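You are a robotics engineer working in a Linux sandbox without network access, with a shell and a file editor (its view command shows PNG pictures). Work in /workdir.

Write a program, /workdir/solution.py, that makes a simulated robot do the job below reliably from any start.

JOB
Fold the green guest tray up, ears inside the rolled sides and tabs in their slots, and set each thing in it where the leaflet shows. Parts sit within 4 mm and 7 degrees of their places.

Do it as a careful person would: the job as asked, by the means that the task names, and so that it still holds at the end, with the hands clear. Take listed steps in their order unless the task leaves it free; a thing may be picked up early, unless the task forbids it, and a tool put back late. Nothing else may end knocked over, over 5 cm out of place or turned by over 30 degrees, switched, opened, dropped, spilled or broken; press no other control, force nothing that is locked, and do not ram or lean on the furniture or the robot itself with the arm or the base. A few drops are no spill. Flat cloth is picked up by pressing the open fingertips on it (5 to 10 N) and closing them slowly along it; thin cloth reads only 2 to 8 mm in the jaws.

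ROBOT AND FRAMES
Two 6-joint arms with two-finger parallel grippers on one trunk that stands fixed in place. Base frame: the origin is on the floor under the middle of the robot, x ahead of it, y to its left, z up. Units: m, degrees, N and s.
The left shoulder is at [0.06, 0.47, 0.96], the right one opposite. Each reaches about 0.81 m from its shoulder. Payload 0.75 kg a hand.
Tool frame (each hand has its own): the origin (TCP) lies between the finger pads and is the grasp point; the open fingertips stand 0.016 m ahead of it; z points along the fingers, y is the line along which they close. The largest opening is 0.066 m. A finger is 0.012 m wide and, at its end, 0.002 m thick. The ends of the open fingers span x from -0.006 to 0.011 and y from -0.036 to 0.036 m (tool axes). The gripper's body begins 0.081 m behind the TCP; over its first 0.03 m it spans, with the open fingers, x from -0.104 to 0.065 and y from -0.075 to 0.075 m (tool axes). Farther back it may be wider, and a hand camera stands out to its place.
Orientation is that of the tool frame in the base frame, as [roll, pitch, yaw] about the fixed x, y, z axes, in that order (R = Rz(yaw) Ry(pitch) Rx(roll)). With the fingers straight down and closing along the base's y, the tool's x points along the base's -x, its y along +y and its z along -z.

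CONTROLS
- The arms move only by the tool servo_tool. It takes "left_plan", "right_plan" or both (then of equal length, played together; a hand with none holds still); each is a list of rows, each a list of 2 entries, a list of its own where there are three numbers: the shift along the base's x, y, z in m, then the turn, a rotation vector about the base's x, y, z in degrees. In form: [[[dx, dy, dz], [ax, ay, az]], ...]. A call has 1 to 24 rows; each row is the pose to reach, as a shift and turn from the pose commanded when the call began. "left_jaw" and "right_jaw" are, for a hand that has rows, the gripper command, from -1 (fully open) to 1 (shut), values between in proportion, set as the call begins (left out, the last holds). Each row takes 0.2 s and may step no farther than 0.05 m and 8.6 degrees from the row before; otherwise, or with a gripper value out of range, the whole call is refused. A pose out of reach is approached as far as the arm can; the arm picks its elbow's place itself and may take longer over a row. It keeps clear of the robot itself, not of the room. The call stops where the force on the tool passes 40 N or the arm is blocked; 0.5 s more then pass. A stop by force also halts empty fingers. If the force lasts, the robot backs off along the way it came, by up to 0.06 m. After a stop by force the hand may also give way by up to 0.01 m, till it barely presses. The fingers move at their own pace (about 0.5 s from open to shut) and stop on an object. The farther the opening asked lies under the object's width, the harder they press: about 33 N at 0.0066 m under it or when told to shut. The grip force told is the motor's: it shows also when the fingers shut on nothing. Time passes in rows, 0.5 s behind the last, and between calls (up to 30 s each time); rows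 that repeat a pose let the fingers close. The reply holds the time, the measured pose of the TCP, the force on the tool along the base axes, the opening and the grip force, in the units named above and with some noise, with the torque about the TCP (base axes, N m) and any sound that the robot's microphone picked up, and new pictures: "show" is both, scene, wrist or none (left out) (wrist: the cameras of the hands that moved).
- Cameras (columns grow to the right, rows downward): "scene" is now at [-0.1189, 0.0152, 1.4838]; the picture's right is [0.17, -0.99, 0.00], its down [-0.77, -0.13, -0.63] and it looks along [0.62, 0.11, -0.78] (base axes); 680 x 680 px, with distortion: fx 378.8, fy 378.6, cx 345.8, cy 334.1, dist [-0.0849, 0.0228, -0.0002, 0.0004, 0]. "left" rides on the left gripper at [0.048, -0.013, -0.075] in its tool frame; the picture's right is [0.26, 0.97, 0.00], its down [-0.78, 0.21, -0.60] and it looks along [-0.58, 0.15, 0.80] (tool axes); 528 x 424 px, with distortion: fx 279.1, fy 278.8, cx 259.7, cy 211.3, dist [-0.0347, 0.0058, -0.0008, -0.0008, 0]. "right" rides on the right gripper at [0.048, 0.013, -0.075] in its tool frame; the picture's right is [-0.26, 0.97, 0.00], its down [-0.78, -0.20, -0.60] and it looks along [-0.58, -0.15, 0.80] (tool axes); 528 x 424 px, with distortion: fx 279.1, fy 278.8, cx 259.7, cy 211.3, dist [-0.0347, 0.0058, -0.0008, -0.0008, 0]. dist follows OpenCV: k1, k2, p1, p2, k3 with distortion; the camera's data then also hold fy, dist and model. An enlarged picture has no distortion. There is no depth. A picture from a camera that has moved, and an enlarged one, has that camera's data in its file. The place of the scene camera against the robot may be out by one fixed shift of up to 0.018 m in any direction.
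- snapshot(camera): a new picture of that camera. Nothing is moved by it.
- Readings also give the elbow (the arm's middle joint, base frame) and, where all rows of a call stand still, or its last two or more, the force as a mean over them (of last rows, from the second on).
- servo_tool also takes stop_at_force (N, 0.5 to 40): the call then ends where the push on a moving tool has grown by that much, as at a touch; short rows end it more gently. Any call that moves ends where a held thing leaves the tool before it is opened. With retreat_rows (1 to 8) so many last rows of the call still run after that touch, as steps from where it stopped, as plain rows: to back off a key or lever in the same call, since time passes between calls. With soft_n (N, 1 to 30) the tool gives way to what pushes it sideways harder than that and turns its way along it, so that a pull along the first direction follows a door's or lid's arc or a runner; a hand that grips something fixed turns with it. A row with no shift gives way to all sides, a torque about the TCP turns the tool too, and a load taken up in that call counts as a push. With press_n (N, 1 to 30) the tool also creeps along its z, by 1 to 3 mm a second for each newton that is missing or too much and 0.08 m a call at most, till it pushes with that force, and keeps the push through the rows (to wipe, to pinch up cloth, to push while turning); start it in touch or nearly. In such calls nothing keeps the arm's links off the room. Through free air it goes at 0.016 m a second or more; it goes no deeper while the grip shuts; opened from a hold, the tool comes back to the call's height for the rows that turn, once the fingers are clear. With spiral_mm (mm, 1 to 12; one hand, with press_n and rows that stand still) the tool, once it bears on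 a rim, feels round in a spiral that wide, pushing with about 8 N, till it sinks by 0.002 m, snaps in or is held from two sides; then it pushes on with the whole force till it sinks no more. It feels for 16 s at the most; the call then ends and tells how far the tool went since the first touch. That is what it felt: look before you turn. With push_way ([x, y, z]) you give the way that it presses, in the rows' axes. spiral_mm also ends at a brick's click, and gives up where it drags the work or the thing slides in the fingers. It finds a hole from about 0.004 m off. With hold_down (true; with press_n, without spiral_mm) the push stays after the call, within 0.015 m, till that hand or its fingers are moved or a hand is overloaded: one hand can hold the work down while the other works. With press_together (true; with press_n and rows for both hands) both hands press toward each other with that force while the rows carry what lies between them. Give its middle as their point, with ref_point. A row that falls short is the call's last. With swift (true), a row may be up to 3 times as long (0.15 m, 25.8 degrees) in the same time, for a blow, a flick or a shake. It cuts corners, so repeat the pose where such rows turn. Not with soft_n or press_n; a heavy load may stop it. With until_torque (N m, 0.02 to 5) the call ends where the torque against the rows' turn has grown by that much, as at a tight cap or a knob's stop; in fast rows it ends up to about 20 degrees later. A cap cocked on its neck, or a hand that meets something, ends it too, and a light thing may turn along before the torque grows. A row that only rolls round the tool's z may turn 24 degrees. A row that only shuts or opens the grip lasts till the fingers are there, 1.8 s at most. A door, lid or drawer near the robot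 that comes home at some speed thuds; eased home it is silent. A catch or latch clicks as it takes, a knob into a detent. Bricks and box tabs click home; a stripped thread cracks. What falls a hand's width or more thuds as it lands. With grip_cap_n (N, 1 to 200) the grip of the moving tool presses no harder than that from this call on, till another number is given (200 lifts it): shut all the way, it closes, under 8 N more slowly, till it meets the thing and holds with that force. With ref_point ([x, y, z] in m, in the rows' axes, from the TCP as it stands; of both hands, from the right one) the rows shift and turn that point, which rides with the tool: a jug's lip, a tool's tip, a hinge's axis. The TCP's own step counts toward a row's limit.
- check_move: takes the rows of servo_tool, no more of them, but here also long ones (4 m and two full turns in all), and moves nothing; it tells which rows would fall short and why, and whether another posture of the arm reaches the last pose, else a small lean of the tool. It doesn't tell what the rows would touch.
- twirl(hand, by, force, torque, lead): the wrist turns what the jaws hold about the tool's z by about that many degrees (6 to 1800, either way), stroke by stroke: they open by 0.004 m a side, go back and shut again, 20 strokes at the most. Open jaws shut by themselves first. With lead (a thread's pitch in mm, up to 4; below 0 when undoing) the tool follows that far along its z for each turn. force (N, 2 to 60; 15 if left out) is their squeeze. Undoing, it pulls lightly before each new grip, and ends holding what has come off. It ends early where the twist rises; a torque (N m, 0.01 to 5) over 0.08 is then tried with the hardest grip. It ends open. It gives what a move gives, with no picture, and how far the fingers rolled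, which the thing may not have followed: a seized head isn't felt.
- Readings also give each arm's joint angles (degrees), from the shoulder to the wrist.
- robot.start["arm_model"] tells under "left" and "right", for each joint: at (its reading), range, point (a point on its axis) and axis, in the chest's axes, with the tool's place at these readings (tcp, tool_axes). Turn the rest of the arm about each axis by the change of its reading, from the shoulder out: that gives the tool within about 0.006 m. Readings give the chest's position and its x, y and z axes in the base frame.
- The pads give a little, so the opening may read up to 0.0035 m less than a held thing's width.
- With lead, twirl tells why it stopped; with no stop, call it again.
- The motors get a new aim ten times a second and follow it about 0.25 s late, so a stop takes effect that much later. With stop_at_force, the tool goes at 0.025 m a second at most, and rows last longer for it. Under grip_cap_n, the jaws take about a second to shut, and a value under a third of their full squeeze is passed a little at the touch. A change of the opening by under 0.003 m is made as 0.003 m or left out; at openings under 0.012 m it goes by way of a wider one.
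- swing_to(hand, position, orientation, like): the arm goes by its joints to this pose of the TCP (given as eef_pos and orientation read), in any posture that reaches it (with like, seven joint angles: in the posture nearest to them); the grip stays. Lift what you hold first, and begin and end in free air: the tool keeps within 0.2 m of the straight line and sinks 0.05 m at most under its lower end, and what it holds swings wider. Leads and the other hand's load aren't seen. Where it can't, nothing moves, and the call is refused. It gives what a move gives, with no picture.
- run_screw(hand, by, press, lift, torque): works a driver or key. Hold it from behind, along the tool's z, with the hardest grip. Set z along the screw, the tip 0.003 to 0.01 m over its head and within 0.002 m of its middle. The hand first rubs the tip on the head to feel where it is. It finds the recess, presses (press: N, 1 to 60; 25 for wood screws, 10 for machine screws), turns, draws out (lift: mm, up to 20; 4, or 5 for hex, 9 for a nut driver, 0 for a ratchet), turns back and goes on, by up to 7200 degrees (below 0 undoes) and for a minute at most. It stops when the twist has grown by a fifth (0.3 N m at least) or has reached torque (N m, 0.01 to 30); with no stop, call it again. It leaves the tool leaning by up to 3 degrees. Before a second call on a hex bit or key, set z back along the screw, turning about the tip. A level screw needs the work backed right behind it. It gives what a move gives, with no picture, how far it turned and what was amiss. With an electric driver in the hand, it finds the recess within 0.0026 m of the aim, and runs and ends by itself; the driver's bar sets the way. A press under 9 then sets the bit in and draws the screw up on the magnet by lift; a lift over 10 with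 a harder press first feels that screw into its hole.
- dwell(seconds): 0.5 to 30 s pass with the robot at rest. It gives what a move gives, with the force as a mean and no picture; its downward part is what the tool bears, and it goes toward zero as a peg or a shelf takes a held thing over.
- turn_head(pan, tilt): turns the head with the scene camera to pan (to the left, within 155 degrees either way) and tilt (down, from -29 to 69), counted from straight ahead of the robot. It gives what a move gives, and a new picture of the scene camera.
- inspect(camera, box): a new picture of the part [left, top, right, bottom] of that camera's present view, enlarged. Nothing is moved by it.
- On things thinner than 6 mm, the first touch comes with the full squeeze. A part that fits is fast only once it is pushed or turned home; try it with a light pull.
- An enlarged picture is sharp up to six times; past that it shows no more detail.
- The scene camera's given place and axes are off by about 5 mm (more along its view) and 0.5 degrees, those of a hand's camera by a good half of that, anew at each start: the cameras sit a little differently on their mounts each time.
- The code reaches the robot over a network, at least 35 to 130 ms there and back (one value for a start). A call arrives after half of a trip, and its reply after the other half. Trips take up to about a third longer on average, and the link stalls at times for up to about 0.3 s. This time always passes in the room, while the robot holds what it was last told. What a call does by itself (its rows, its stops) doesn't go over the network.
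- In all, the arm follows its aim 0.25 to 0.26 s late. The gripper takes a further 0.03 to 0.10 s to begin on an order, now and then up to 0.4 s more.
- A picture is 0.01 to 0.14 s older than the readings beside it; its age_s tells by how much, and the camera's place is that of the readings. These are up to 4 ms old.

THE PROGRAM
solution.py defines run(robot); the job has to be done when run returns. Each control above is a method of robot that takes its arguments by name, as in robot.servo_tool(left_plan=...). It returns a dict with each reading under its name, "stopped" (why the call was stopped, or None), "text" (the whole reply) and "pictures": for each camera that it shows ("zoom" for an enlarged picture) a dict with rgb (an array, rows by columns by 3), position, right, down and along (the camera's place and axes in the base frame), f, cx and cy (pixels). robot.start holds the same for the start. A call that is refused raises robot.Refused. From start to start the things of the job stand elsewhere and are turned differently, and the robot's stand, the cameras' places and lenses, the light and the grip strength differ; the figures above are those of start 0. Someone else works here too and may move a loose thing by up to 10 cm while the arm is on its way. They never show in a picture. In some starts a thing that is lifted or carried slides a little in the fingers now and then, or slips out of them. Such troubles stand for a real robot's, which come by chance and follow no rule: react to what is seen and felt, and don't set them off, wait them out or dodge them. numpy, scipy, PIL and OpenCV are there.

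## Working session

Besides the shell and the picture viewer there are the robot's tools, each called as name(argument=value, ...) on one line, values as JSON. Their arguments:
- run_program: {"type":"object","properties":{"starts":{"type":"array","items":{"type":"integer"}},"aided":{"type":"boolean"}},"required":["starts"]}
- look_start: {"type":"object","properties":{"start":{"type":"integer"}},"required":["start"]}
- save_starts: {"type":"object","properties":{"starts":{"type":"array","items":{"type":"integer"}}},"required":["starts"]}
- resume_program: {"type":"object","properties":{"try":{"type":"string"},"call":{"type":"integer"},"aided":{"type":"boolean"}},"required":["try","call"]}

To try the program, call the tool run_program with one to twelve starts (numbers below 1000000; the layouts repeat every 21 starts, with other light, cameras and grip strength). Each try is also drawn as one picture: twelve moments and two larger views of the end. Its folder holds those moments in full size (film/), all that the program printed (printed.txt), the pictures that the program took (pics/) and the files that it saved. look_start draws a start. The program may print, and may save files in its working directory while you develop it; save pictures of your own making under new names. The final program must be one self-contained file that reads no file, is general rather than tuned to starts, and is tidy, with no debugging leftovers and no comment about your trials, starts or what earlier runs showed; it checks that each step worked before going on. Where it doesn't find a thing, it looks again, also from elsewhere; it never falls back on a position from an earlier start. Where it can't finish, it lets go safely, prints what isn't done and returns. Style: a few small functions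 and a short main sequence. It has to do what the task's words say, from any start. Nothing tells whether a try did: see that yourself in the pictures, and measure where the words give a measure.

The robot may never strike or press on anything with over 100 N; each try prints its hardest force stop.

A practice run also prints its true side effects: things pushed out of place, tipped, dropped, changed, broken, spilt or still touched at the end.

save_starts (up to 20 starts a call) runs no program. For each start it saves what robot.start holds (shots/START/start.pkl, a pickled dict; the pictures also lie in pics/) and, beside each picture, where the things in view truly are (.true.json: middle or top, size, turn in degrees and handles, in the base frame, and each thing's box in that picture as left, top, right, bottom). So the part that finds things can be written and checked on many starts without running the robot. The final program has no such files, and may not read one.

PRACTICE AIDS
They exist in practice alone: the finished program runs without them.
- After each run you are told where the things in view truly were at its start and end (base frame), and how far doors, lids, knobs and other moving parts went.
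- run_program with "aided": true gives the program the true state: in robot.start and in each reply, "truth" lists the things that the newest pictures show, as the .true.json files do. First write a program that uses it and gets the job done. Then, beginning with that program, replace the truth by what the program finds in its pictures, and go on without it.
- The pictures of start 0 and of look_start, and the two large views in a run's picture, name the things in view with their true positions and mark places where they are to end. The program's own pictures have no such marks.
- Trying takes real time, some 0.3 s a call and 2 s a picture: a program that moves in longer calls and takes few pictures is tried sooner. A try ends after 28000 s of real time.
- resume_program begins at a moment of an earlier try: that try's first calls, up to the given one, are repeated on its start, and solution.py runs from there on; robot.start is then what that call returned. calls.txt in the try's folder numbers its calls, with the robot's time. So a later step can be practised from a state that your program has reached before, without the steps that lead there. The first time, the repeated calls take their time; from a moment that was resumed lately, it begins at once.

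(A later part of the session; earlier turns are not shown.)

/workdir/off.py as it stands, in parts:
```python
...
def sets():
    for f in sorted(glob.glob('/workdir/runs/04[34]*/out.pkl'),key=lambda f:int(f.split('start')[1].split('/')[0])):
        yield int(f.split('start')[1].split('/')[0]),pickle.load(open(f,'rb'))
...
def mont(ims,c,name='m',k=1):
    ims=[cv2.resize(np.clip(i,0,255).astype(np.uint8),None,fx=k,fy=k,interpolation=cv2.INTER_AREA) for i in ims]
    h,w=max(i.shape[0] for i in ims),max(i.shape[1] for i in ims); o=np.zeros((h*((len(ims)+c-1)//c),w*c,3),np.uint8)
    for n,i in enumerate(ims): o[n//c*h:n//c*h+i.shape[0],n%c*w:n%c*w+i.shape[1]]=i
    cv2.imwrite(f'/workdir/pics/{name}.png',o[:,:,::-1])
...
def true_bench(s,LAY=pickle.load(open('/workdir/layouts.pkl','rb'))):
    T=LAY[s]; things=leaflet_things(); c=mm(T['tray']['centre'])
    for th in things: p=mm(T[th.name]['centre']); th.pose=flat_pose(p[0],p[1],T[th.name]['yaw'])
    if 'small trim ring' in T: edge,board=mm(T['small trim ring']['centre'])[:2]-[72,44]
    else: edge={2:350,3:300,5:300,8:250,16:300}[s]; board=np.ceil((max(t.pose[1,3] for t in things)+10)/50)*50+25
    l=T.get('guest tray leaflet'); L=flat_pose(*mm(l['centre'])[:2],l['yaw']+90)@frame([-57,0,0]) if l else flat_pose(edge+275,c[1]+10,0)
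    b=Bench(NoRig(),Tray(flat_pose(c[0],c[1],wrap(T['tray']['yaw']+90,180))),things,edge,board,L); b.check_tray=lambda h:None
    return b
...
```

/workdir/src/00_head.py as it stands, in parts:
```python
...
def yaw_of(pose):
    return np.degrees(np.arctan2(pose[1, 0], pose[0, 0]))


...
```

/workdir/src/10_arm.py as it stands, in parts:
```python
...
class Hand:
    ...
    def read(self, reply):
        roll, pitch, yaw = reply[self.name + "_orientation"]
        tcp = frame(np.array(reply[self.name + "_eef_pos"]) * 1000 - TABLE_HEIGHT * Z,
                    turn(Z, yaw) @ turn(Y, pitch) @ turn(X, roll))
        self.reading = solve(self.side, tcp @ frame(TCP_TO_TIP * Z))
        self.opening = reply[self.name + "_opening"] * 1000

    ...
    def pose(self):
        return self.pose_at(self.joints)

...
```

```bash
cd /workdir && cat src/70_fold.py src/75_steps.py src/80_carry.py; cat h/harness.py h/collect.py; cat off.py; cat t26.py; cat sel.py
```

```text
# ---------------------------------------------------------------- folding moves
# A move is worked out at a site: x points outward from a crease, y along it, z up.

def wall_site(face, side):
    return mirror(face, side) @ frame([HALF_WIDTH, 0, CARD / 2])


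def end_site(side):
    return mirror(1, side) @ flat_pose(0, HALF_LENGTH, 90, CARD / 2)


def arc(angle, radius, along=0.0):
    return np.array([radius * cos(angle), along, radius * sin(angle)])


def tilted(tilt, lean):
    """Axes of a hand that closes across a crease, its body tilted outward and leaning along it."""
    return turn(Y, tilt) @ turn(X, -lean) @ np.array([Y, X, -Z]).T


def touching(point, axes, jaws, spot=(3, 0, 0), **how):
    """Step that brings a spot of the hand to a point."""
    return Step(frame(point - axes @ spot, axes), jaws, **how)


def backed(step, distance, **how):
    return replace(step, pose=step.pose @ frame(-distance * Z), **how)


def raised(step, height, **how):
    return replace(step, pose=frame(height * Z) @ step.pose, **how)


def moved(steps, pose):
    return [step.moved(pose) for step in steps]


def hold_down(side, x, y, lean, force, tilt=0, jaws=0):
    """Press the fingertips on the card."""
    down = touching([x, y, CARD], tilted(tilt, lean), jaws, (8, 0, 0))
    steps = [raised(down, 90), raised(down, 7, exact=True),
             replace(down, force=-3 * Z, pace=3), replace(down, force=-force * Z)]
    return moved(steps, mirror(1, side))


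def let_go(step):
    """Take the hand off what it presses on."""
    eased = replace(step, force=ZERO)
    return [eased, raised(eased, 90)]


def pinch(angle, along, lean):
    """Take a long wall between the fingers."""
    there = touching(arc(angle, 22, along), tilted(90 - angle, lean), 30)
    shut = replace(there, jaws=0, holding=True)
    return [backed(there, 70), backed(there, 25, exact=True), replace(there, exact=True), shut, shut]


def unpinch(step):
    eased = replace(step, force=ZERO, holding=False)
    return [eased, replace(eased, jaws=30), backed(eased, 70, jaws=30)]


def sweep_wall(start, along, tilt, lean, stiffness):
    """Lift a long wall by its edge with the outer finger and bend it far over, so that it stays up."""
    axes = tilted(tilt, lean)
    depth = min(12, WIDEST * sin(tilt) - 3.5)

    def at(angle, point, **how):
        return touching(point, axes, WIDEST, (3, WIDEST / 2, np.interp(angle, [50, 75], [-depth, 0])), **how)

    edge = arc(start, WALL, along)
    steps = [at(0, edge + [20, 0, 75]), at(0, edge + 13 * X, exact=True), at(0, edge + 3 * X, exact=True)]
    for angle in (10, 20, 30, 40, 50, 60, 75, 90, 105, 120, 130, 138):
        radius, early = np.interp(angle, [45, 75], [WALL, 32]), np.interp(angle, [30, 60], [1, 0])
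        spring = stiffness * min(angle, 0.43 * angle + 7) / radius
        if angle > start + 3:
            steps.append(at(angle, arc(angle, radius, along), force=arc(angle + 90 + 30 * early, spring + early), pace=5))
    steps += [at(90, arc(angle, 32, along), pace=10) for angle in (120, 100, 80, 60, 50)]
    return steps + [at(90, np.array([35, along, 75]))]


def comb_ear(wall, lean):
    """Comb an ear inward with the outer finger and bend it on against the wall with the inner one."""
    def at(inward, beyond, jaws, radius=18, **how):
        return touching(arc(wall, radius, EAR_CREASE + beyond) + arc(wall + 90, inward), tilted(6, lean), jaws, **how)

    return [at(-48, 30, 46, 90), at(-48, 30, 46, exact=True),
            at(-15, 30, 46, pace=6), at(1, 19, 46, pace=6), at(8, 0, 46, pace=6),
            at(15, -10, 36, pace=4), at(15, -24, 36, pace=4), at(11, -24, 24), at(5, -24, 12), at(5, -20, 12, 80, pace=10)]


def keep_upright(wall, lean):
    """Hold the tray by a long wall and keep that wall upright."""
    steps = pinch(wall, 55, lean)
    for angle in np.linspace(wall, 93, 6):
        steps.append(touching(arc(angle, 22, 55), tilted(90 - angle, lean), 0, force=-4 * Z, holding=True))
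    return steps


def hook_flap(start, tilt):
    """Hook the outer finger under an end flap and stand the end wall up."""
    def at(point, **how):
        return touching(point, tilted(tilt, 0), WIDEST, (3, WIDEST / 2, 0), **how)

    edge = arc(start, END_FLAP)
    steps = [at(edge + [6, 0, 60]), at(edge + [3, 0, -14], exact=True), at(np.array([45, 0, 28]), pace=5)]
    steps += [at(arc(angle, 33), pace=5) for angle in (60, 70, 80, 90)] + [at(arc(45, 36), pace=8)]
    return steps + [backed(steps[-1], 90, pace=20)]


def press_ears(side, lean):
    """Press the ears of one end down, which draws both long walls upright."""
    def at(height, jaws, force=0.0, **how):
        return touching([0, 104, height], tilted(0, lean), jaws, force=-force * Z, **how)

    steps = [at(100, 44), at(46, 44, exact=True), at(38, 44, 1, pace=2)]
    steps += [at(height, jaws, 8 * (44 - jaws) / 22, pace=2) for jaws, height in ((36, 34), (28, 30), (22, 27))]
    return moved(steps, mirror(1, side))


def roll_flap(start, tilt):
    """Stand an end flap up with the inner finger, roll it over and down, and pinch it home."""
    def inner(point, tilt, **how):
        return touching(point, tilted(tilt, 0), 42, (3, -21, 0), **how)

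    def astride(outward, height, jaws):
        return touching([outward, 0, height], tilted(0, 0), jaws, pace=3)

    steps = [inner(arc(start - 14, 120) + 20 * Z, tilt), inner(arc(start - 14, 120), tilt),
             inner(arc(start - 12, 76), tilt, exact=True)]
    steps += [inner(arc(angle, 76), tilt, pace=6) for angle in np.linspace(start - 5, 85, 5)]
    steps += [inner([-2, 0, 44] + arc(90 + angle, 27), tilt * max(0, 1 - angle / 80), pace=6) for angle in range(15, 121, 15)]
    steps += [astride(*row) for row in ((-5, 22, 36), (-6, 6, 32), (-5, 6, 22), (-3, 6, 12), (-2.5, 6, 0), (-2.5, 6, 0), (-2.5, 6, 24))]
    return steps + [raised(steps[-1], 90, pace=15)]


# ---------------------------------------------------------------- folding steps

LEANS = (25, 18, 32, 10, 39)


def slide(bench, goal):
    """Drag the tray one stroke toward a pose, under both fingertips of one hand."""
    def stroke(turned, lean):
        press = moved(hold_down(hand.side, 0, 20, lean, 6, jaws=WIDEST), flat_pose(0, 0, turned))
        parts = np.linspace(0, 1, int(max(np.linalg.norm(way[:2, 3]) / 8, abs(yaw) / 4)) + 2)[1:]
        drag = [replace(press[-1].moved(flat_pose(*way[:2, 3] * part, yaw * part)), force=2.5 * unit(way[:3, 3]) - 6 * Z)
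                for part in parts]
        return press + drag + let_go(drag[-1])

    hand, way = bench.by_nearness()[0], inverse(bench.tray.pose) @ goal
    yaw = np.clip(yaw_of(way), -65, 65)
    bench.make(hand, (stroke(*option) for option in product((0, -yaw / 2), (15, 25, 0, 35))))


def fold_front_wall(bench):
    sweeper, holder = bench.by_nearness()
    held = bench.make(holder, [hold_down(holder.side, 25, 25, lean, 10) for lean in (35, 28, 42)])
    bench.make(sweeper, [moved(sweep_wall(0, 30, tilt, lean, 2.0), wall_site(FRONT, sweeper.side))
                          for tilt, lean in product((20, 14, 8), LEANS)])
    bench.go(holder, let_go(held))


def crease_back_wall(bench):
    """Tip the tray up against its back wall, which then stands off the table enough for a fingertip."""
    def tipping(along, lean):
        grip = moved(pinch(bench.tray.angles["wall", FRONT], along, lean), wall_site(FRONT, tipper.side))
        crease, tip, axes = np.array([HALF_WIDTH, 0, CARD / 2]), grip[-1].pose[:3, 3], grip[-1].pose[:3, :3]
        return grip + [replace(grip[-1], pose=frame(apply(swing(crease, Y, angle), tip), turn(Y, max(angle - 8, 0)) @ axes))
                       for angle in np.r_[2:56:2, 51:-1:-3]] + unpinch(grip[-1])

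    tipper, holder = bench.by_nearness()
    held = bench.make(holder, [hold_down(holder.side, 76, along, lean, 7, tilt) for tilt, along, lean in product((20, 15), (50, 70), LEANS)])
    steps = bench.approach(tipper, [tipping(along, lean) for along, lean in product((40, 55), LEANS)])
    bench.go(tipper, steps[:-8])
    bench.go(holder, let_go(held))
    bench.go(tipper, steps[-8:])


def fold_back_wall(bench):
    sweeper, holder = bench.by_nearness()
    held = bench.make(holder, [hold_down(holder.side, -12, 35, lean, 10) for lean in (25, 32, 39)])
    bench.make(sweeper, [moved(sweep_wall(bench.tray.angles["wall", BACK], 40, tilt, lean, 1.2), wall_site(BACK, sweeper.side))
                          for tilt, lean in product((18, 10), LEANS)])
    bench.go(holder, let_go(held))


def fold_ears(bench, side, faces):
    holder = bench.hand(-side)
    held = bench.make(holder, [hold_down(-side, 0, 50, lean, 9) for lean in (25, 32, 18)])
    for face in faces:
        bench.make(bench.hand(side), [moved(comb_ear(bench.tray.angles["wall", face], lean), wall_site(face, side))
                                       for lean in (12, 20, 28, 4)])
    bench.go(holder, let_go(held))


def crease_end(bench, side):
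    """Tip the tray up against an end flap, which then stands off the table."""
    def tipping(top, face, lean):
        grip = moved(pinch(bench.tray.angles["wall", face], 0, lean), wall_site(face, side))
        crease = np.array([0, HALF_LENGTH * side, CARD / 2])
        motions = [frame(-75 * side * (1 - cos(angle)) * Y) @ swing(crease, X, -side * angle)
                   for angle in np.r_[2:top + 1:2, top - 3:0:-3, 0]]
        return grip + [replace(grip[-1].moved(motion), force=-Z) for motion in motions] + unpinch(grip[-1])

    bench.make(bench.hand(side), (tipping(*way) for way in product((60, 52, 44), (FRONT, BACK), (8, 0, 18))))


def raise_end(bench, side):
    holder, angles = bench.hand(-side), bench.tray.angles
    held = bench.make(holder, [moved(keep_upright(angles["wall", face], lean), wall_site(face, -side))
                               for face, lean in product((FRONT, BACK), (22, 14, 30))])
    bench.make(bench.hand(side), [moved(hook_flap(angles["outer", side], tilt), end_site(side)) for tilt in (22, 15, 8, 30)])
    bench.go(holder, unpinch(held))


def roll_end(bench, side):
    holder = bench.hand(-side)
    held = bench.make(holder, [press_ears(-side, lean) for lean in (6, 14, 22, 30)])
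    bench.make(bench.hand(side), [moved(roll_flap(bench.tray.angles["outer", side], tilt), end_site(side)) for tilt in (18, 10)])
    bench.go(holder, let_go(held))


# ---------------------------------------------------------------- carrying things

def grips(thing):
    """Ways to hold a thing, in its own frame. The grips of one list leave it sitting alike in the hand."""
    height = 43 if thing.bottle else 9
    groups = [(thing.size[0], range(0, 360, 15))] if thing.round else [(thing.size[0], (90, 270)), (thing.size[1], (0, 180))]
    for lean, (width, azimuths) in product((0, 10, -10, 20, -20, 30, -30, 42), groups):
        yield [touching([0, 0, height], pointing(lean, azimuth, azimuth), width) for azimuth in azimuths]


def taking(grip, play):
    """Steps that bring the hand down round a thing, with so much play between the fingers, and lift it."""
    around, shut = replace(grip, jaws=min(grip.jaws + play, WIDEST)), replace(grip, jaws=grip.jaws - 6, holding=True)
    return [raised(around, 90), raised(around, 32, exact=True), replace(around, pace=8, exact=True),
            shut, shut, raised(shut, 20, pace=8), raised(shut, 90)]


def setting(grip):
    """Steps that set a held thing down and leave it."""
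    shut, loose = replace(grip, jaws=grip.jaws - 6, holding=True), replace(grip, jaws=grip.jaws + 8)
    return [raised(shut, 90), raised(shut, 48, exact=True), raised(shut, 6, pace=8, exact=True),
            replace(shut, pace=2, force=-0.5 * Z), loose, loose, raised(loose, 35, pace=7), raised(loose, 90)]


def plan_carry(bench, thing, start, goal):
    """A hand with its steps to take a thing at one pose and to set it down at another, and the room left."""
    obstacles, table = bench.obstacles(thing) + bench.panels(1), [bench.table()]

    def plans():
        for alike, hand in product(grips(thing), bench.rig.hands):
            def room(steps):
                return margin(hand.side, steps[:3] + steps[-4:], obstacles, table)

            takes, to_take = roomiest((taking(grip.moved(start), play) for play in (24, 14, 10) for grip in alike), room)
            if to_take >= 0:
                sets, to_set = roomiest((setting(grip.moved(goal)) for grip in alike), room)
                yield hand, takes, sets, min(to_take, to_set + 4)

    return roomiest(plans(), lambda plan: plan[3])


import pickle, time
np.set_printoptions(precision=2, suppress=True, linewidth=170)
def strip(r):
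    return {k:v for k,v in r.items() if k not in ('text',)}
def tool_axes(lean, toward, azimuth):
    return turn(np.cross(Z, turn(Z, toward) @ X), lean) @ turn(Z, azimuth + 180) @ turn(Y, 180)
def zoom_at(rig, p, P, size):
    d=(np.array(P)+TABLE_HEIGHT*Z)/1000-p['position']; z=d@p['along']; u=p['cx']+p['f']*(d@p['right'])/z; v=p['cy']+p['f']*(d@p['down'])/z; w=p['f']*size/2000/z
    return rig.call('inspect',camera='scene',box=[int(u-w),int(v-w),int(u+w),int(v+w)])
def run(robot):
    rig=Rig(robot); out={'start':strip(robot.start),'zooms':[],'hand':[]}; t0=time.time(); log=out['log']=[]
    for h in rig.hands:
        rig.park(h)
    r=rig.call('turn_head',pan=0,tilt=52); out['scene']=strip(r); p=r['pictures']['scene']
    T={t['name']:t for t in r['truth']}; c=np.array(T['green guest tray']['centre'])*1000-TABLE_HEIGHT*Z; yaw=wrap(T['green guest tray']['yaw']+90,180)
    for P,s in ((c,480),([c[0]+30,c[1],0],860),([c[0]+20,c[1]+270,0],420),([c[0]+20,c[1]-250,0],420),([c[0]+190,c[1],110],520)):
        out['zooms'].append(strip(zoom_at(rig,p,P,s)))
    tray=flat_pose(c[0],c[1],yaw)
    for h in rig.hands:
        s=h.side
        for x,y,z,lean,toward,az in ((-90,120,120,5,90,180),(-60,170,110,20,90,90),(-20,130,120,30,130,45),(-110,60,120,35,110,150),(-60,100,110,20,60,120),(-70,30,130,40,90,90),(-40,190,150,10,180,135),(-120,150,110,15,20,200),(-30,160,115,25,100,70),(-100,110,140,25,160,170)):
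            pose=tray@frame([x,y*s,z],tool_axes(lean,toward*s,az*s))
            while np.linalg.norm(shoulder_to_wrist(s,pose))>585: pose[:3,3]-=10*unit(shoulder_to_wrist(s,pose)*[1,1,0])
            rig.travel(h,Step(pose,WIDEST)); e0=h.aim-h.joints; d0=apart(h.pose,pose); n=[]
            if x in(-90,-60,-20): rig.settle(h,WIDEST,False)
            log.append(np.r_[e0,d0,apart(h.pose,pose)])
            r=rig.call('snapshot',camera=h.name); out['hand'].append((h.name,h.reading.copy(),strip(r)))
        rig.park(h)
    pickle.dump(out,open('out.pkl','wb'))
import glob,pickle,sys,time
exec(''.join(open(f).read() for f in sorted(glob.glob('/workdir/src/*.py'))))
np.set_printoptions(precision=2, suppress=True, linewidth=170)
def sets():
    for f in sorted(glob.glob('/workdir/runs/04[34]*/out.pkl'),key=lambda f:int(f.split('start')[1].split('/')[0])):
        yield int(f.split('start')[1].split('/')[0]),pickle.load(open(f,'rb'))
def truths(*rs):
    T={}
    for r in rs:
        for t in r.get('truth') or []: T[t['name'].replace('green guest ','')]=t
    return T
def mm(p): return np.array(p)*1000-TABLE_HEIGHT*Z
def mont(ims,c,name='m',k=1):
    ims=[cv2.resize(np.clip(i,0,255).astype(np.uint8),None,fx=k,fy=k,interpolation=cv2.INTER_AREA) for i in ims]
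    h,w=max(i.shape[0] for i in ims),max(i.shape[1] for i in ims); o=np.zeros((h*((len(ims)+c-1)//c),w*c,3),np.uint8)
    for n,i in enumerate(ims): o[n//c*h:n//c*h+i.shape[0],n%c*w:n%c*w+i.shape[1]]=i
    cv2.imwrite(f'/workdir/pics/{name}.png',o[:,:,::-1])
def dots(im,P,col,r=0):
    for u,v in np.round(P).astype(int):
        if 0<=u<im.shape[1] and 0<=v<im.shape[0]: im[max(v-r,0):v+r+1,max(u-r,0):u+r+1]=col
class FakeRobot:
    def __init__(s,d): s.start=d['start']
def calib(d,idx=(0,1,2,3,5,6,7,8)):
    rig=Rig(FakeRobot(d)); tray=Tray(np.eye(4))
    roughly_place(View(d['scene']['pictures']['scene']),tray); rough=tray.pose.copy()
    scene=View(d['zooms'][0]['pictures']['zoom']); shots={}
    for k,h in enumerate(rig.hands):
        shots[h]=[(View(r['pictures'][n]),q) for n,q,r in [d['hand'][10*k+i] for i in idx]]
        for v,q in shots[h]: v.pose=h.camera(q,v.stated)
    shares=calibrate(rig,tray,scene,shots)
    return rig,tray,scene,shots,shares,rough
cal=pickle.load(open('/workdir/cal.pkl','rb'))
def true_error(s,T):
    c=mm(T['tray']['centre']); return flat_pose(c[0],c[1],wrap(T['tray']['yaw']+90,180))@inverse(cal[s][2])
def crop(v,P,size=80,n=150,im=None):
    u=v.project(P); w=v.focal[0]*size/((P-v.eye)@v.pose[:3,2])
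    return cv2.resize(cv2.getRectSubPix(v.rgb if im is None else im,(int(w),int(w)),tuple(map(float,u))),(n,n),interpolation=cv2.INTER_CUBIC)
def solid(t,shrink=1.5):
    l,w,h=np.array(t['size'])*1000; c=mm(t['centre']); P=flat_pose(c[0],c[1],t['yaw'])
    if l==w:
        h=50 if h>50 else h; a=np.arange(0,360,15); return apply(P,np.vstack([np.c_[cos(a)*(l/2-shrink),sin(a)*(l/2-shrink),z+0*a] for z in (shrink,h-shrink)]))
    return apply(P,np.array(list(product((-l/2+shrink,l/2-shrink),(-w/2+shrink,w/2-shrink),(shrink,h-shrink)))))
def hullmask(v,P):
    m=np.zeros(v.rgb.shape[:2],np.uint8); cv2.fillConvexPoly(m,cv2.convexHull(v.project(P).astype(np.float32)).astype(int),1); return m>0
import json
def layout(s):
    T={}
    for f in glob.glob(f'/workdir/shots/{s}/pics/*.true.json'):
        for t in json.load(open(f))['things']: T[t['name'].replace('green guest ','')]=t
    for f in glob.glob(f'/workdir/runs/04[2-4]*_start{s}/out.pkl'):
        d=pickle.load(open(f,'rb'))
        if 'zooms' in d: T={**truths(d['start'],d['scene'],*d['zooms'],*[h[2] for h in d['hand']]),**T}
    return T
class NoRig(Rig):
    def __init__(s): super().__init__(FakeRobot({'start':pickle.load(open('/workdir/shots/0/start.pkl','rb'))}))
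    def travel(s,*a): pass
    def follow(s,*a): pass
def true_bench(s,LAY=pickle.load(open('/workdir/layouts.pkl','rb'))):
    T=LAY[s]; things=leaflet_things(); c=mm(T['tray']['centre'])
    for th in things: p=mm(T[th.name]['centre']); th.pose=flat_pose(p[0],p[1],T[th.name]['yaw'])
    if 'small trim ring' in T: edge,board=mm(T['small trim ring']['centre'])[:2]-[72,44]
    else: edge={2:350,3:300,5:300,8:250,16:300}[s]; board=np.ceil((max(t.pose[1,3] for t in things)+10)/50)*50+25
    l=T.get('guest tray leaflet'); L=flat_pose(*mm(l['centre'])[:2],l['yaw']+90)@frame([-57,0,0]) if l else flat_pose(edge+275,c[1]+10,0)
    b=Bench(NoRig(),Tray(flat_pose(c[0],c[1],wrap(T['tray']['yaw']+90,180))),things,edge,board,L); b.check_tray=lambda h:None
    return b
def why(side,steps,boxes):
    w=[]
    for i,step in enumerate(steps):
        j=solve(side,step.pose); w.append((602-np.linalg.norm(shoulder_to_wrist(side,step.pose)),'reach',i))
        w+=[(v,'lo%d'%k,i) for k,v in enumerate(j-JOINT_LOW)]+[(v,'hi%d'%k,i) for k,v in enumerate(JOINT_HIGH-j)]
        P=hand_points(step); w+=[(b.distance(P),'box%d'%k,i) for k,b in enumerate(boxes)]
    m=min(w); return '%d:%s@%d'%m
exec(open('off.py').read())
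log=[]
def why(side,steps,obs,touch):
    w=[]
    for i,step in enumerate(steps):
        j=solve(side,step.pose); w.append((602-np.linalg.norm(shoulder_to_wrist(side,step.pose)),'reach',i))
        w+=[(v,'lo%d'%k,i) for k,v in enumerate(j-JOINT_LOW)]+[(v,'hi%d'%k,i) for k,v in enumerate(JOINT_HIGH-j)]
        P=hand_points(step); w+=[(b.distance(P),'hand' if isinstance(b,OtherHand) else 'box%d'%k,i) for k,b in enumerate(obs)]+[(b.distance(P[:len(BODY)]),'pan%d'%k,i) for k,b in enumerate(touch)]
    return '%d:%s@%d'%min(w)
def approach(self,hand,options):
    options=list(options); o=self.rig.other(hand); obs=self.obstacles()+([OtherHand(o.st)] if o.st else []); touch=self.panels(4)+[self.table()]
    st,room=roomiest(options,lambda st:margin(hand.side,moved(st,self.tray.pose),obs,touch)); k=[x is st for x in options].index(True)
    log.append('%d/'%k+why(hand.side,moved(st,self.tray.pose),obs,touch) if room<4 else str(k)); hand.st=st[-1].moved(self.tray.pose); return st
Bench.approach=approach
def one(a):
    s,y=a; b=true_bench(s); b.things=[]; b.board=600; b.tray.pose=flat_pose(b.edge+82,y,0); b.leaflet=flat_pose(b.edge+268,y,0); A=b.tray.angles; out='e%d y%4d '%(b.edge,y)
    def do(n,f,*a):
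        for h in b.rig.hands: h.st=None
        log.clear(); f(b,*a); return ' '+n+' '+' '.join(log)
    out+=do('F',fold_front_wall); A['wall',-1]=76; out+=do('CB',crease_back_wall); A['wall',1]=18; out+=do('B',fold_back_wall); A['wall',1]=76
    for sd in (1,-1): out+=do('E',fold_ears,sd,(-1,1)); A['ear',1,sd]=A['ear',-1,sd]=88
    for sd in (1,-1): out+=do('CE',crease_end,sd); A['outer',sd]=24; out+=do('R',raise_end,sd); A['outer',sd]=43
    for sd in (1,-1): out+=do('L',roll_end,sd); A['outer',sd]=A['top',sd]=A['inner',sd]=90
    return out
from multiprocessing import Pool
with Pool(2) as p: print('\n'.join(p.map(one,[(0,0),(0,25),(0,45),(13,0),(13,50),(13,90),(6,0),(6,60),(6,125)])))
import glob,cv2,sys,numpy as np
fs=sorted(f for f in glob.glob(f'/workdir/runs/{sys.argv[1]}*/pics/*.png') if '/000_' not in f)
print(len(fs)); sel=[fs[int(i)] for i in sys.argv[2].split(',')]; c=int(sys.argv[3]) if len(sys.argv)>3 else 4; S=int(sys.argv[4]) if len(sys.argv)>4 else 380
ims=[]
for f in sel:
    im=cv2.imread(f); h=int(S*0.8); k=min(S/im.shape[1],h/im.shape[0]); im=cv2.resize(im,None,fx=k,fy=k,interpolation=cv2.INTER_AREA); o=np.zeros((h,S,3),np.uint8); o[:im.shape[0],:im.shape[1]]=im[:h,:S]
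    cv2.putText(o,f.split('/')[-1][:-4],(4,14),0,0.45,(0,255,255),1); ims.append(o)
while len(ims)%c: ims.append(ims[0]*0)
cv2.imwrite('/workdir/pics/m.png',np.vstack([np.hstack(ims[i:i+c]) for i in range(0,len(ims),c)]))
```

```bash
cd /workdir && cat dev/fold.py; cat t23.py; ls runs | tail -20; ls start0/pics
```

```text
EZ=np.array([0,0,1.])
def cs(a): return np.cos(np.radians(a)),np.sin(np.radians(a))
def side(a): return 1 if a.h=='left' else -1
def tool(u,tilt,w,lean):
    (c,s),(cl,sl)=cs(tilt),cs(lean); z0=-c*EZ-s*u; z=cl*z0-sl*w; x=cl*w+sl*z0
    return np.column_stack([x,np.cross(z,x),z])
class Site:
    """u outward from a crease, w along it"""
    def __init__(s,T,u,w,d): s.u,s.w=T.R@np.array([*u,0.]),T.R@np.array([*w,0.]); s.o=T.c+s.u*d/1000+EZ*0.0008
    def p(s,u,w,z): return s.o+(s.u*u+s.w*w+EZ*z)/1000
    def arc(s,a,r,w): c,n=cs(a); return s.p(r*c,w,r*n)
    def tool(s,tilt,lean): return tool(s.u,tilt,s.w,lean)
    def outer(s,R): return np.sign(R[:,1]@s.u)
    def normal(s,a): c,n=cs(a); return -n*s.u+c*EZ
def spring(a,k): return k*(a-max(0,0.57*(a-12.5)))
def holdat(a,T,x,y,lean=30,f=10,top=0,lx=0):
    a.use([8,0,16]); R=tool(T.R[:,0],lx,T.R[:,1]*side(a),lean)
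    a.to(T.p(x,y,70),R,jaw=1)
    for z in (20,10,6): a.to(T.p(x,y,z+top),learn=1)
    a.to(T.p(x,y,1.6),step=0.003,f=[0,0,-3]); a.push([0,0,-f])
def letgo(a,z=70):
    a.push([0,0,0]); a.to(a.tip+EZ*z/1000)
def sweep(b,a,S,w,a0,top=138,k=2.0,show=False):
    o=S.outer(a.R)
    for g in [x for x in (10,20,30,40,50,60,75,90,105,120,130,140,150) if a0<x<top]+[top]:
        r=np.interp(g,[45,75],[41.5,32]); a.use([3,o*33,np.interp(g,[50,75],[4,16])])
        a.f=S.normal(g+np.interp(g,[30,60],[30,0]))*(spring(g,k)/r+np.interp(g,[30,60],[1,0]))
        a.to(S.arc(g,r,w),step=0.005)
        if show and g in show: a.say(g); look(b,cam=a.h)
    a.f=np.zeros(3)
    a.play(a.line([(S.arc(g,32,w),None) for g in (120,100,80,60,50)]+[(S.p(35,w,60),None)],0.01))
def front(b,B,A):
    T=b.T; sg=side(B); B.to(T.p(-80,100*sg,80))
    holdat(A,T,25,-15*sg,35)
    S=Site(T,(-1,0),(0,sg),56); R=S.tool(20,25); B.use([3,S.outer(R)*33,4])
    B.to(S.p(62,30,40),R,jaw=-1); B.to(S.p(55,30,0),learn=1); B.to(S.p(44,30,0),learn=1)
    sweep(b,B,S,30,0,show=(138,)); letgo(A); look(b,'front',cam=B.h); retray(b)
def pinch(a,S,ang,w,lean=25,r=22,tilt=None):
    R=S.tool(90-ang if tilt is None else tilt,lean); a.use([3,0,16]); p=S.arc(ang,r,w)
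    a.to(p-R[:,2]*0.06,R,jaw=0.1); a.to(p-R[:,2]*0.025,learn=1); a.to(p,learn=1); a.play([(p,R)]*4,jaw=1,grip_cap_n=200)
def unpinch(a):
    a.f=np.zeros(3); a.play([(a.tip,a.R)]*2,jaw=0.1); a.to(a.tip-a.R[:,2]*0.05)
def swung(pose,c,axis,a,turn=None):
    p,R=pose; return c+rv(axis,a)@(p-c), rv(axis,a if turn is None else turn)@R
def precrease_back(b,B,A,top=55):
    T=b.T; sg=side(B); B.to(T.p(60,120*sg,110)); ang=hinge(b,'front wall')
    F=Site(T,(-1,0),(0,-sg),56); pinch(A,F,ang,40); look(b,'pinched',cam=B.h)
    holdat(B,T,76,50*sg,25,f=7,lx=20); B.say('held'); print('gap',handgap(b))
    g=(A.tip,A.R); c=T.p(56,0,0.8); ax=T.R[:,1]
    path=lambda angs:[swung(g,c,ax,a,max(a-8,0)) for a in angs]
    A.play(path(np.arange(2,31,2))); A.say(30); look(b,'30',cam=B.h)
    A.play(path(np.arange(32,top+1,2))); A.say(top); B.say(); look(b,'top',cam=B.h); look(b); print('gap',handgap(b))
    A.play(path(np.arange(top,15,-3))); letgo(B,40)
    A.play(path(np.arange(15,-1,-3))); look(b,'down',cam=B.h); unpinch(A); look(b,'free',cam=B.h); retray(b)
def back(b,B,A,top=138):
    T=b.T; sg=side(B); a0=hinge(b,'back wall'); B.to(T.p(80,100*sg,80))
    holdat(A,T,-12,-25*sg,25); A.say('hold')
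    S=Site(T,(1,0),(0,sg),56); R=S.tool(18,25); B.use([3,S.outer(R)*33,4])
    B.to(S.p(62,40,50),R,jaw=-1); B.to(S.arc(a0,41.5,40)+S.u*0.014,learn=1); B.to(S.arc(a0,41.5,40)+S.u*0.003,learn=1); B.say('at'); print('gap',handgap(b))
    sweep(b,B,S,40,a0+3,top=top,k=1.2,show=(90,140,150,top)); letgo(A); look(b,'back',cam=B.h); retray(b)
def ear(b,B,fx,gap=12,lean=12,show=0):
    T=b.T; sg=side(B); al=hinge(b,'front wall' if fx<0 else 'back wall'); S=Site(T,(fx,0),(0,sg),56)
    P=lambda n,v,h=18:S.arc(al,h,103.5+v)+S.normal(al)*n/1000
    R=S.tool(6,lean); B.use([3,0,16]); L=lambda t:show and look(b,t,cam=B.h)
    B.to(P(-25-23,30,80),R,jaw=1-46/33); B.to(P(-25-23,30),learn=1)
    B.play(B.line([(P(n-23,v),None) for n,v in ((8,30),(24,19),(31,0))],0.006)); L('90')
    B.play(B.line([(P(15,-10),None),(P(15,-24),None)],0.004),jaw=1-36/33); L('in')
    for op in (24,gap):
        B.to(P(op/2-1,-24),jaw=1-op/33,step=0.01)
    L('shut'); B.say()
    B.to(P(gap/2-1,-20,75),step=0.01); look(b,'free',cam=B.h)
def precrease_end(b,B,top=62,lean=8,w=0,slide=40):
    T=b.T; sg=side(B); F=Site(T,(-1,0),(0,sg),56); pinch(B,F,hinge(b,'front wall'),w,lean=lean)
    g=(B.tip,B.R); c=T.p(0,105*sg,0.8); ax=-sg*T.R[:,0]
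    def path(angs):
        out=[]
        for a in angs:
            p,R=swung(g,c,ax,a); out.append((p-sg*T.R[:,1]*slide/1000*(1-cs(a)[0])/(1-cs(top)[0]),R))
        return out
    B.f=np.array([0,0,-1.]); B.play(path(np.arange(2,31,2))); look(b,'30'); B.say()
    B.play(path(np.arange(32,top+1,2))); look(b,'top'); B.say()
    B.f=np.zeros(3); B.play(path(np.r_[np.arange(top,0,-3),0])); unpinch(B); look(b,'free'); retray(b)
def raise_end(b,B,w=0,top=115):
    T=b.T; sg=side(B); S=Site(T,(0,sg),(-1,0),105); a0=hinge(b,('left' if sg>0 else 'right')+' outer wall')
    R=S.tool(22,0); B.use([3,S.outer(R)*33,16]); e=88*np.array(cs(a0))
    B.to(S.p(e[0]+6,w,e[1]+40),R,jaw=-1); B.to(S.p(e[0]+3,w,e[1]-14),learn=1); B.say(); print('gap',handgap(b))
    B.to(S.p(45,w,28),step=0.005); look(b,'45',cam=B.h)
    B.to(S.arc(60,33,w),step=0.005); look(b,'60',cam=B.h)
    B.play(B.line([(S.arc(a,33,w),None) for a in range(70,top+1,5)],0.005)); look(b,'top',cam=B.h); B.say(); print('gap',handgap(b))
    B.to(S.arc(45,36,w),step=0.008); B.to(B.tip+B.R[:,2]*-0.07); look(b,'free',cam=B.h)
def roll_end(b,B,w=0):
    T=b.T; sg=side(B); S=Site(T,(0,sg),(-1,0),105); a0=hinge(b,('left' if sg>0 else 'right')+' outer wall')
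    R=S.tool(18,0); o=S.outer(R); op=34; B.use([3,-o*op/2,16])
    B.to(S.arc(a0-14,120,w),R,jaw=1-op/33); B.to(S.arc(a0-12,76,w),learn=1)
    B.play(B.line([(S.arc(a,76,w),None) for a in np.linspace(a0-5,85,5)],0.006))
    Q=lambda g,r=27:S.p(-2-r*cs(g)[1],w,44+r*cs(g)[0])
    for g in range(15,121,15): B.to(Q(g),S.tool(18*max(0,1-g/80),0),step=0.004); look(b,g,cam=B.h)
    B.say()
    B.use([3,0,16])
    for c,z,op in ((-6,25,22),(-3.5,20,12)):
        B.to(S.p(c,w,z),step=0.003); r=B.jaws(op); print(r['stopped']); look(b,op,cam=B.h)
    B.say(); return S
def press_ears(b,A,f=6):
    T=b.T; sg=side(A); S=Site(T,(-1,0),(0,sg),0); R=S.tool(0,6); A.use([2.5,0,16])
    A.to(S.p(0,104,80),R,jaw=1-44/33); A.to(S.p(0,104,52),learn=1); A.to(S.p(0,104,44),learn=1)
    A.to(S.p(0,104,37),f=[0,0,-1],step=0.002)
    for op,z in ((36,33),(28,29),(22,26)):
        A.to(S.p(0,104,z),f=[0,0,-f*(44-op)/22],step=0.002,jaw=1-op/33)
    A.say(); look(b,'ears')
def lock(b,B,S,w=0):
    r=B.jaws(0,4); print([l for l in r['text'].split('\n') if 'sound' in l or 'click' in l]); look(b,'shut',cam=B.h)
    B.to(S.p(-2.5,w,15),f=[0,0,-5],step=0.002); look(b,'down',cam=B.h); B.say()
    B.push([0,0,0]); B.jaws(30); B.to(B.tip+EZ*0.08); look(b,'free',cam=B.h)
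def upright(b,A,w=55,ang=93,f=4):
    T=b.T; F=Site(T,(-1,0),(0,side(A)),56); a0=hinge(b,'front wall'); pinch(A,F,a0,w,lean=22)
    A.f=np.array([0,0,-f]); A.play([(F.arc(a,22,w),F.tool(90-a,22)) for a in np.linspace(a0,ang,6)]); A.say('upright')
def roll2(b,B,w=0,zb=6,show=1):
    T=b.T; sg=side(B); S=Site(T,(0,sg),(-1,0),105); a0=hinge(b,('left' if sg>0 else 'right')+' outer wall')
    R=S.tool(18,0); o=S.outer(R); op=42; B.use([3,-o*op/2,16]); L=lambda t:show and look(b,t,cam=B.h)
    B.to(S.arc(a0-14,120,w),R,jaw=1-op/33); B.to(S.arc(a0-12,76,w),learn=1)
    B.play(B.line([(S.arc(a,76,w),None) for a in np.linspace(a0-5,85,5)],0.006))
    Q=lambda g,r=27:S.p(-2-r*cs(g)[1],w,44+r*cs(g)[0])
    B.play(B.line([(Q(g),S.tool(18*max(0,1-g/80),0)) for g in range(15,121,15)],0.006)); L(120); B.say()
    B.use([3,0,16])
    for c,z,op in ((-5,22,36),(-6,zb,32)):
        B.to(S.p(c,w,z),step=0.003,jaw=1-op/33); L(z); B.say()
    for c,op in ((-5,22),(-3,12),(-2.5,0)):
        B.to(S.p(c,w,zb),step=0.003); r=B.jaws(op,4); print(r['stopped'],[l for l in r['text'].split('\n') if 'sound' in l or 'click' in l]); 
        if r['stopped']: B.sync()
        L(op); B.say()
    B.jaws(24); B.sync(); B.to(B.tip+EZ*0.08); L('free')
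exec(open('off.py').read())
things=leaflet_things(); ims=[]
for s,d in sets():
    T=truths(d['start'],d['scene'],*d['zooms']); E=true_error(s,T); line=''
    wide=View(d['zooms'][1]['pictures']['zoom'],E@cal[s][0]); tray=Tray(E@cal[s][2]); c0=tray.pose[:3,3]; ring=mm(T['small trim ring']['centre'])
    edge=table_edge(wide,c0); board=board_edge(wide,c0,edge); L=leaflet_pose(wide,tray); t=[t for k,t in T.items() if 'leaflet' in k and 'tray' in k]
    0 and print(s,'edge %.1f board %.1f'%(edge-ring[0]+72,board-ring[1]+44),L[:2,3]-[edge,0],round(yaw_of(L),1),t and (apply(inverse(L),mm(t[0]['centre'])),t[0]['yaw']+90))
    for k in (1,2):
      line+='\n  '
      for th in things:
        t=T[th.name]; c=mm(t['centre']); v=View(d['zooms'][1 if k==1 else 2 if c[1]>T['tray']['centre'][1]*1000 else 3]['pictures']['zoom'],E@cal[s][0])
        blind=v.paint([np.array([[edge,board-1,0],[edge+420,board-1,0],[edge+420,board+600,0],[edge,board+600,0]])])
        P=spot(v,th,blind,*((np.array([edge+190,c0[1],0]),(200,450)) if k==1 else (c,(25,25))))
        if P is None or abs(P[:2,3]-c[:2]).max()>6:
            im=v.rgb.copy(); m=coloured(v,*(th.hues or (0,0,1)))&~blind; im[m&grown(~m,1)]=(0,0,255); im[blind]*=0.7; ims.append(crop(v,c,130,250,im))
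        line+='| %.2f   NONE              '%spot.scores[0] if P is None else '| %.2f %.2f %4.1f %4.1f %4.1f'%(*spot.scores[:2],*(P[:2,3]-c[:2]),0 if th.round else wrap(yaw_of(P)-t['yaw'],180))
    print(line[1:])
ims and mont(ims,6)
036_start13
037_start13
038_start0
038_start13
038_start5
039_start13
040_start13
041_start13
042_start0
043_start0
043_start13
043_start6
044_start1
044_start10
044_start11
044_start12
044_start15
044_start18
044_start19
044_start7
000_left.json
000_left.png
000_right.json
000_right.png
000_scene.json
000_scene.png
```

View /workdir/start0/pics/000_scene.png

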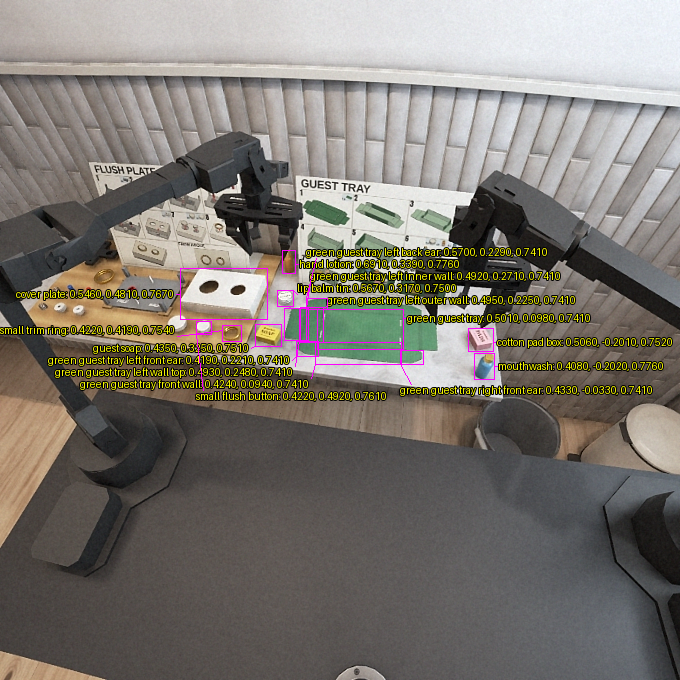

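```bash
cd /workdir && grep -n "def hinge" -A14 dev/lib.py; grep -n "def retray" -A10 dev/lib.py; cat > t27.py <<'E'
exec(open('off.py').read())
for s in range(20):
    b=true_bench(s); c=b.tray.pose[:2,3]
    print(s,'e%d b%d'%(b.edge,b.board),'tray %d %d %d'%(c[0]-b.edge,c[1],yaw_of(b.tray.pose)),'leaf %d %d %d'%(b.leaflet[0,3]-b.edge,b.leaflet[1,3],yaw_of(b.leaflet)),' | '.join('%s %d %d'%(t.name.split()[-1][:4],t.pose[0,3]-b.edge,t.pose[1,3]) for t in b.things))
E
OMP_NUM_THREADS=1 python3 t27.py; cat shots/13/pics/000_scene.true.json | head -60
```

```text
202:def hinge(b,name):
203-    if b.flip: name=' '.join({'left':'right','right':'left','front':'back','back':'front'}.get(w,w) for w in name.split())
204-    return b.truth.get('tray '+name,{'now':np.nan})['now']
153:def retray(b):
154-    t=b.truth['tray']; b.T.__init__(t['centre'],t['yaw']%180-90)
155-def press(a,T,x,y,R,depth=8,jaw=1):
156-    a.to(T.p(x,y,60),R,jaw=jaw); a.to(T.p(x,y,20),learn=1); a.to(T.p(x,y,10),learn=1);a.to(T.p(x,y,6),learn=1)
157-    a.to(T.p(x,y,-depth),step=0.004)
158-def both(b,pl,pr,**k):
159-    n=max(len(pl),len(pr)); pl=pl+pl[-1:]*(n-len(pl)); pr=pr+pr[-1:]*(n-len(pr))
160-    for i in range(0,n,24):
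161-        r=b.servo(left_plan=b.A['left'].rows(pl[i:i+24]),right_plan=b.A['right'].rows(pr[i:i+24]),**k)
162-        if r['stopped']: print('STOP both',r['stopped'])
163-def to2(b,pl,pr,Rl=None,Rr=None,step=0.02,learn=0,**k):
0 e350 b375 tray 151 98 3 leaf 277 84 -2 tin 217 317 | loti 341 339 | mout 58 -202 | box 156 -201 | soap 85 325
1 e350 b425 tray 135 152 13 leaf 276 117 2 tin 137 361 | loti 227 352 | mout 238 -129 | box 117 -155 | soap 48 375
2 e350 b275 tray 115 -42 7 leaf 275 -32 0 tin 155 220 | loti 218 231 | mout 222 -307 | box 127 -285 | soap 76 232
3 e300 b375 tray 168 70 -4 leaf 275 80 0 tin 247 316 | loti 80 304 | mout 106 -169 | box 336 -182 | soap 135 320
4 e300 b425 tray 142 91 -14 leaf 275 101 0 tin 173 372 | loti 320 346 | mout 173 -148 | box 82 -145 | soap 56 340
5 e300 b275 tray 137 -20 -6 leaf 275 -10 0 tin 137 229 | loti 292 191 | mout 183 -284 | box 95 -269 | soap 54 185
6 e250 b275 tray 151 -31 -10 leaf 285 -45 0 tin 22 233 | loti 294 204 | mout 168 -287 | box 63 -269 | soap 82 220
7 e350 b225 tray 102 -73 -16 leaf 270 -98 -2 tin 191 172 | loti 289 179 | mout 194 -305 | box 103 -351 | soap 95 155
8 e250 b275 tray 161 -6 -14 leaf 275 4 0 tin 220 210 | loti 375 231 | mout 231 -293 | box 119 -282 | soap 137 229
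9 e300 b375 tray 140 57 -10 leaf 275 55 0 tin 215 322 | loti 102 296 | mout 44 -151 | box 112 -194 | soap 319 327
10 e350 b325 tray 135 9 24 leaf 280 15 0 tin 198 260 | loti 360 264 | mout 187 -220 | box 77 -216 | soap 273 284
11 e250 b425 tray 140 67 10 leaf 270 94 2 tin 226 365 | loti 313 372 | mout 163 -161 | box 61 -146 | soap 94 371
12 e350 b325 tray 156 7 -17 leaf 281 43 0 tin 158 265 | loti 226 253 | mout 128 -241 | box 48 -233 | soap 80 268
13 e300 b375 tray 146 26 2 leaf 264 18 2 tin 156 304 | loti 334 318 | mout 130 -191 | box 46 -195 | soap 78 306
14 e350 b275 tray 129 -80 -18 leaf 275 -70 0 tin 180 195 | loti 264 209 | mout 208 -302 | box 64 -302 | soap 91 215
15 e300 b275 tray 131 -68 -6 leaf 278 -29 -2 tin 308 232 | loti 168 239 | mout 339 -290 | box 62 -292 | soap 89 218
16 e300 b325 tray 155 51 -19 leaf 284 -1 0 tin 265 280 | loti 200 283 | mout 272 -256 | box 99 -190 | soap 59 245
17 e300 b425 tray 143 68 11 leaf 275 110 -2 tin 329 378 | loti 195 374 | mout 252 -153 | box 64 -118 | soap 49 332
18 e350 b275 tray 131 -22 -1 leaf 272 -30 3 tin 303 235 | loti 25 244 | mout 115 -301 | box 282 -303 | soap 202 215
19 e300 b225 tray 148 -127 3 leaf 275 -88 -1 tin 160 163 | loti 336 172 | mout 337 -348 | box 130 -360 | soap 56 156
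{"time_s": 0.0, "things": [{"name": "green guest tray", "centre": [0.446, 0.026, 0.741], "size": [0.211, 0.112, 0.002], "yaw": 92.0, "tilt": 0, "foot_top_z": [0.74, 0.742], "box": [327, 377, 401, 414]}, {"name": "mouthwash", "centre": [0.43, -0.191, 0.776], "size": [0.031, 0.031, 0.072], "yaw": -98.0, "tilt": 0, "foot_top_z": [0.74, 0.812], "box": [433, 390, 449, 412]}, {"name": "hand lotion", "centre": [0.634, 0.318, 0.776], "size": [0.031, 0.031, 0.072], "yaw": -48.0, "tilt": 0, "foot_top_z": [0.74, 0.812], "box": [284, 336, 291, 345]}, {"name": "guest soap", "centre": [0.378, 0.306, 0.751], "size": [0.054, 0.038, 0.022], "yaw": -73.0, "tilt": 0, "foot_top_z": [0.74, 0.762], "box": [257, 393, 277, 409]}, {"name": "cotton pad box", "centre": [0.346, -0.195, 0.752], "size": [0.05, 0.042, 0.024], "yaw": -174.0, "tilt": 0, "foot_top_z": [0.74, 0.764], "box": [433, 420, 454, 442]}, {"name": "lip balm tin", "centre": [0.456, 0.304, 0.75], "size": [0.043, 0.043, 0.02], "yaw": -111.0, "tilt": 0, "foot_top_z": [0.74, 0.76], "box": [268, 373, 283, 387]}, {"name": "green guest tray left back ear", "centre": [0.374, -0.104, 0.741], "handles": [[0.379, -0.124, 0.741]], "moves": "turns", "axis": [-1.0, -0.03, 0.0], "pivot": [0.372, -0.08, 0.741], "now": 0.0, "shut_open": [90.0, 0.0], "box": [400, 415, 419, 427]}, {"name": "green guest tray right back ear", "centre": [0.366, 0.151, 0.741], "handles": [[0.37, 0.171, 0.741]], "moves": "turns", "axis": [1.0, 0.03, 0.0], "pivot": [0.365, 0.127, 0.741], "now": 0.0, "shut_open": [90.0, 0.0], "box": [308, 407, 328, 420]}, {"name": "green guest tray left outer wall", "centre": [0.45, -0.101, 0.741], "moves": "turns", "axis": [-1.0, -0.03, 0.0], "pivot": [0.449, -0.08, 0.741], "now": 0.0, "shut_open": [90.0, 0.0], "box": [400, 382, 416, 416]},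 {"name": "green guest tray right inner wall", "centre": [0.44, 0.199, 0.741], "handles": [[0.44, 0.212, 0.741]], "moves": "turns", "axis": [1.0, 0.03, 0.0], "pivot": [0.441, 0.178, 0.741], "now": -0.0, "shut_open": [90.0, 0.0], "box": [298, 376, 317, 405]}, {"name": "green guest tray left wall top", "centre": [0.451, -0.124, 0.741], "moves": "turns", "axis": [-1.0, -0.03, 0.0], "pivot": [0.451, -0.122, 0.741], "now": -0.0, "shut_open": [90.0, 0.0], "box": [414, 384, 418, 415]}, {"name": "green guest tray right wall top", "centre": [0.441, 0.176, 0.741], "moves": "turns", "axis": [1.0, 0.03, 0.0], "pivot": [0.441, 0.174, 0.741], "now": -0.0, "shut_open": [90.0, 0.0], "box": [311, 377, 319, 406]}, {"name": "green guest tray back wall", "centre": [0.369, 0.023, 0.741], "moves": "turns", "axis": [-0.03, 1.0, 0.0], "pivot": [0.39, 0.024, 0.741], "now": -0.0, "shut_open": [90.0, 0.0], "box": [326, 408, 401, 427]}, {"name": "green guest tray left inner wall", "centre": [0.451, -0.147, 0.741], "handles": [[0.452, -0.16, 0.741]], "moves": "turns", "axis": [-1.0, -0.03, 0.0], "pivot": [0.451, -0.127, 0.741], "now": -0.0, "shut_open": [90.0, 0.0], "box": [415, 385, 432, 416]}, {"name": "green guest tray right outer wall", "centre": [0.442, 0.153, 0.741], "moves": "turns", "axis": [1.0, 0.03, 0.0], "pivot": [0.443, 0.132, 0.741], "now": 0.0, "shut_open": [90.0, 0.0], "box": [313, 376, 332, 408]}, {"name": "green guest tray right front ear", "centre": [0.517, 0.156, 0.741], "handles": [[0.513, 0.175, 0.741]], "moves": "turns", "axis": [1.0, 0.03, 0.0], "pivot": [0.52, 0.132, 0.741], "now": 0.0, "shut_open": [90.0, 0.0], "box": [317, 367, 335, 377]}]}
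```

```bash
cd /workdir && python3 - <<'E'
exec(open('off.py').read())
for s,d in sets():
    if s==13: mont([d['zooms'][4]['pictures']['zoom']['rgb'],d['zooms'][1]['pictures']['zoom']['rgb']],2)
E
```

```text
(no output)
```

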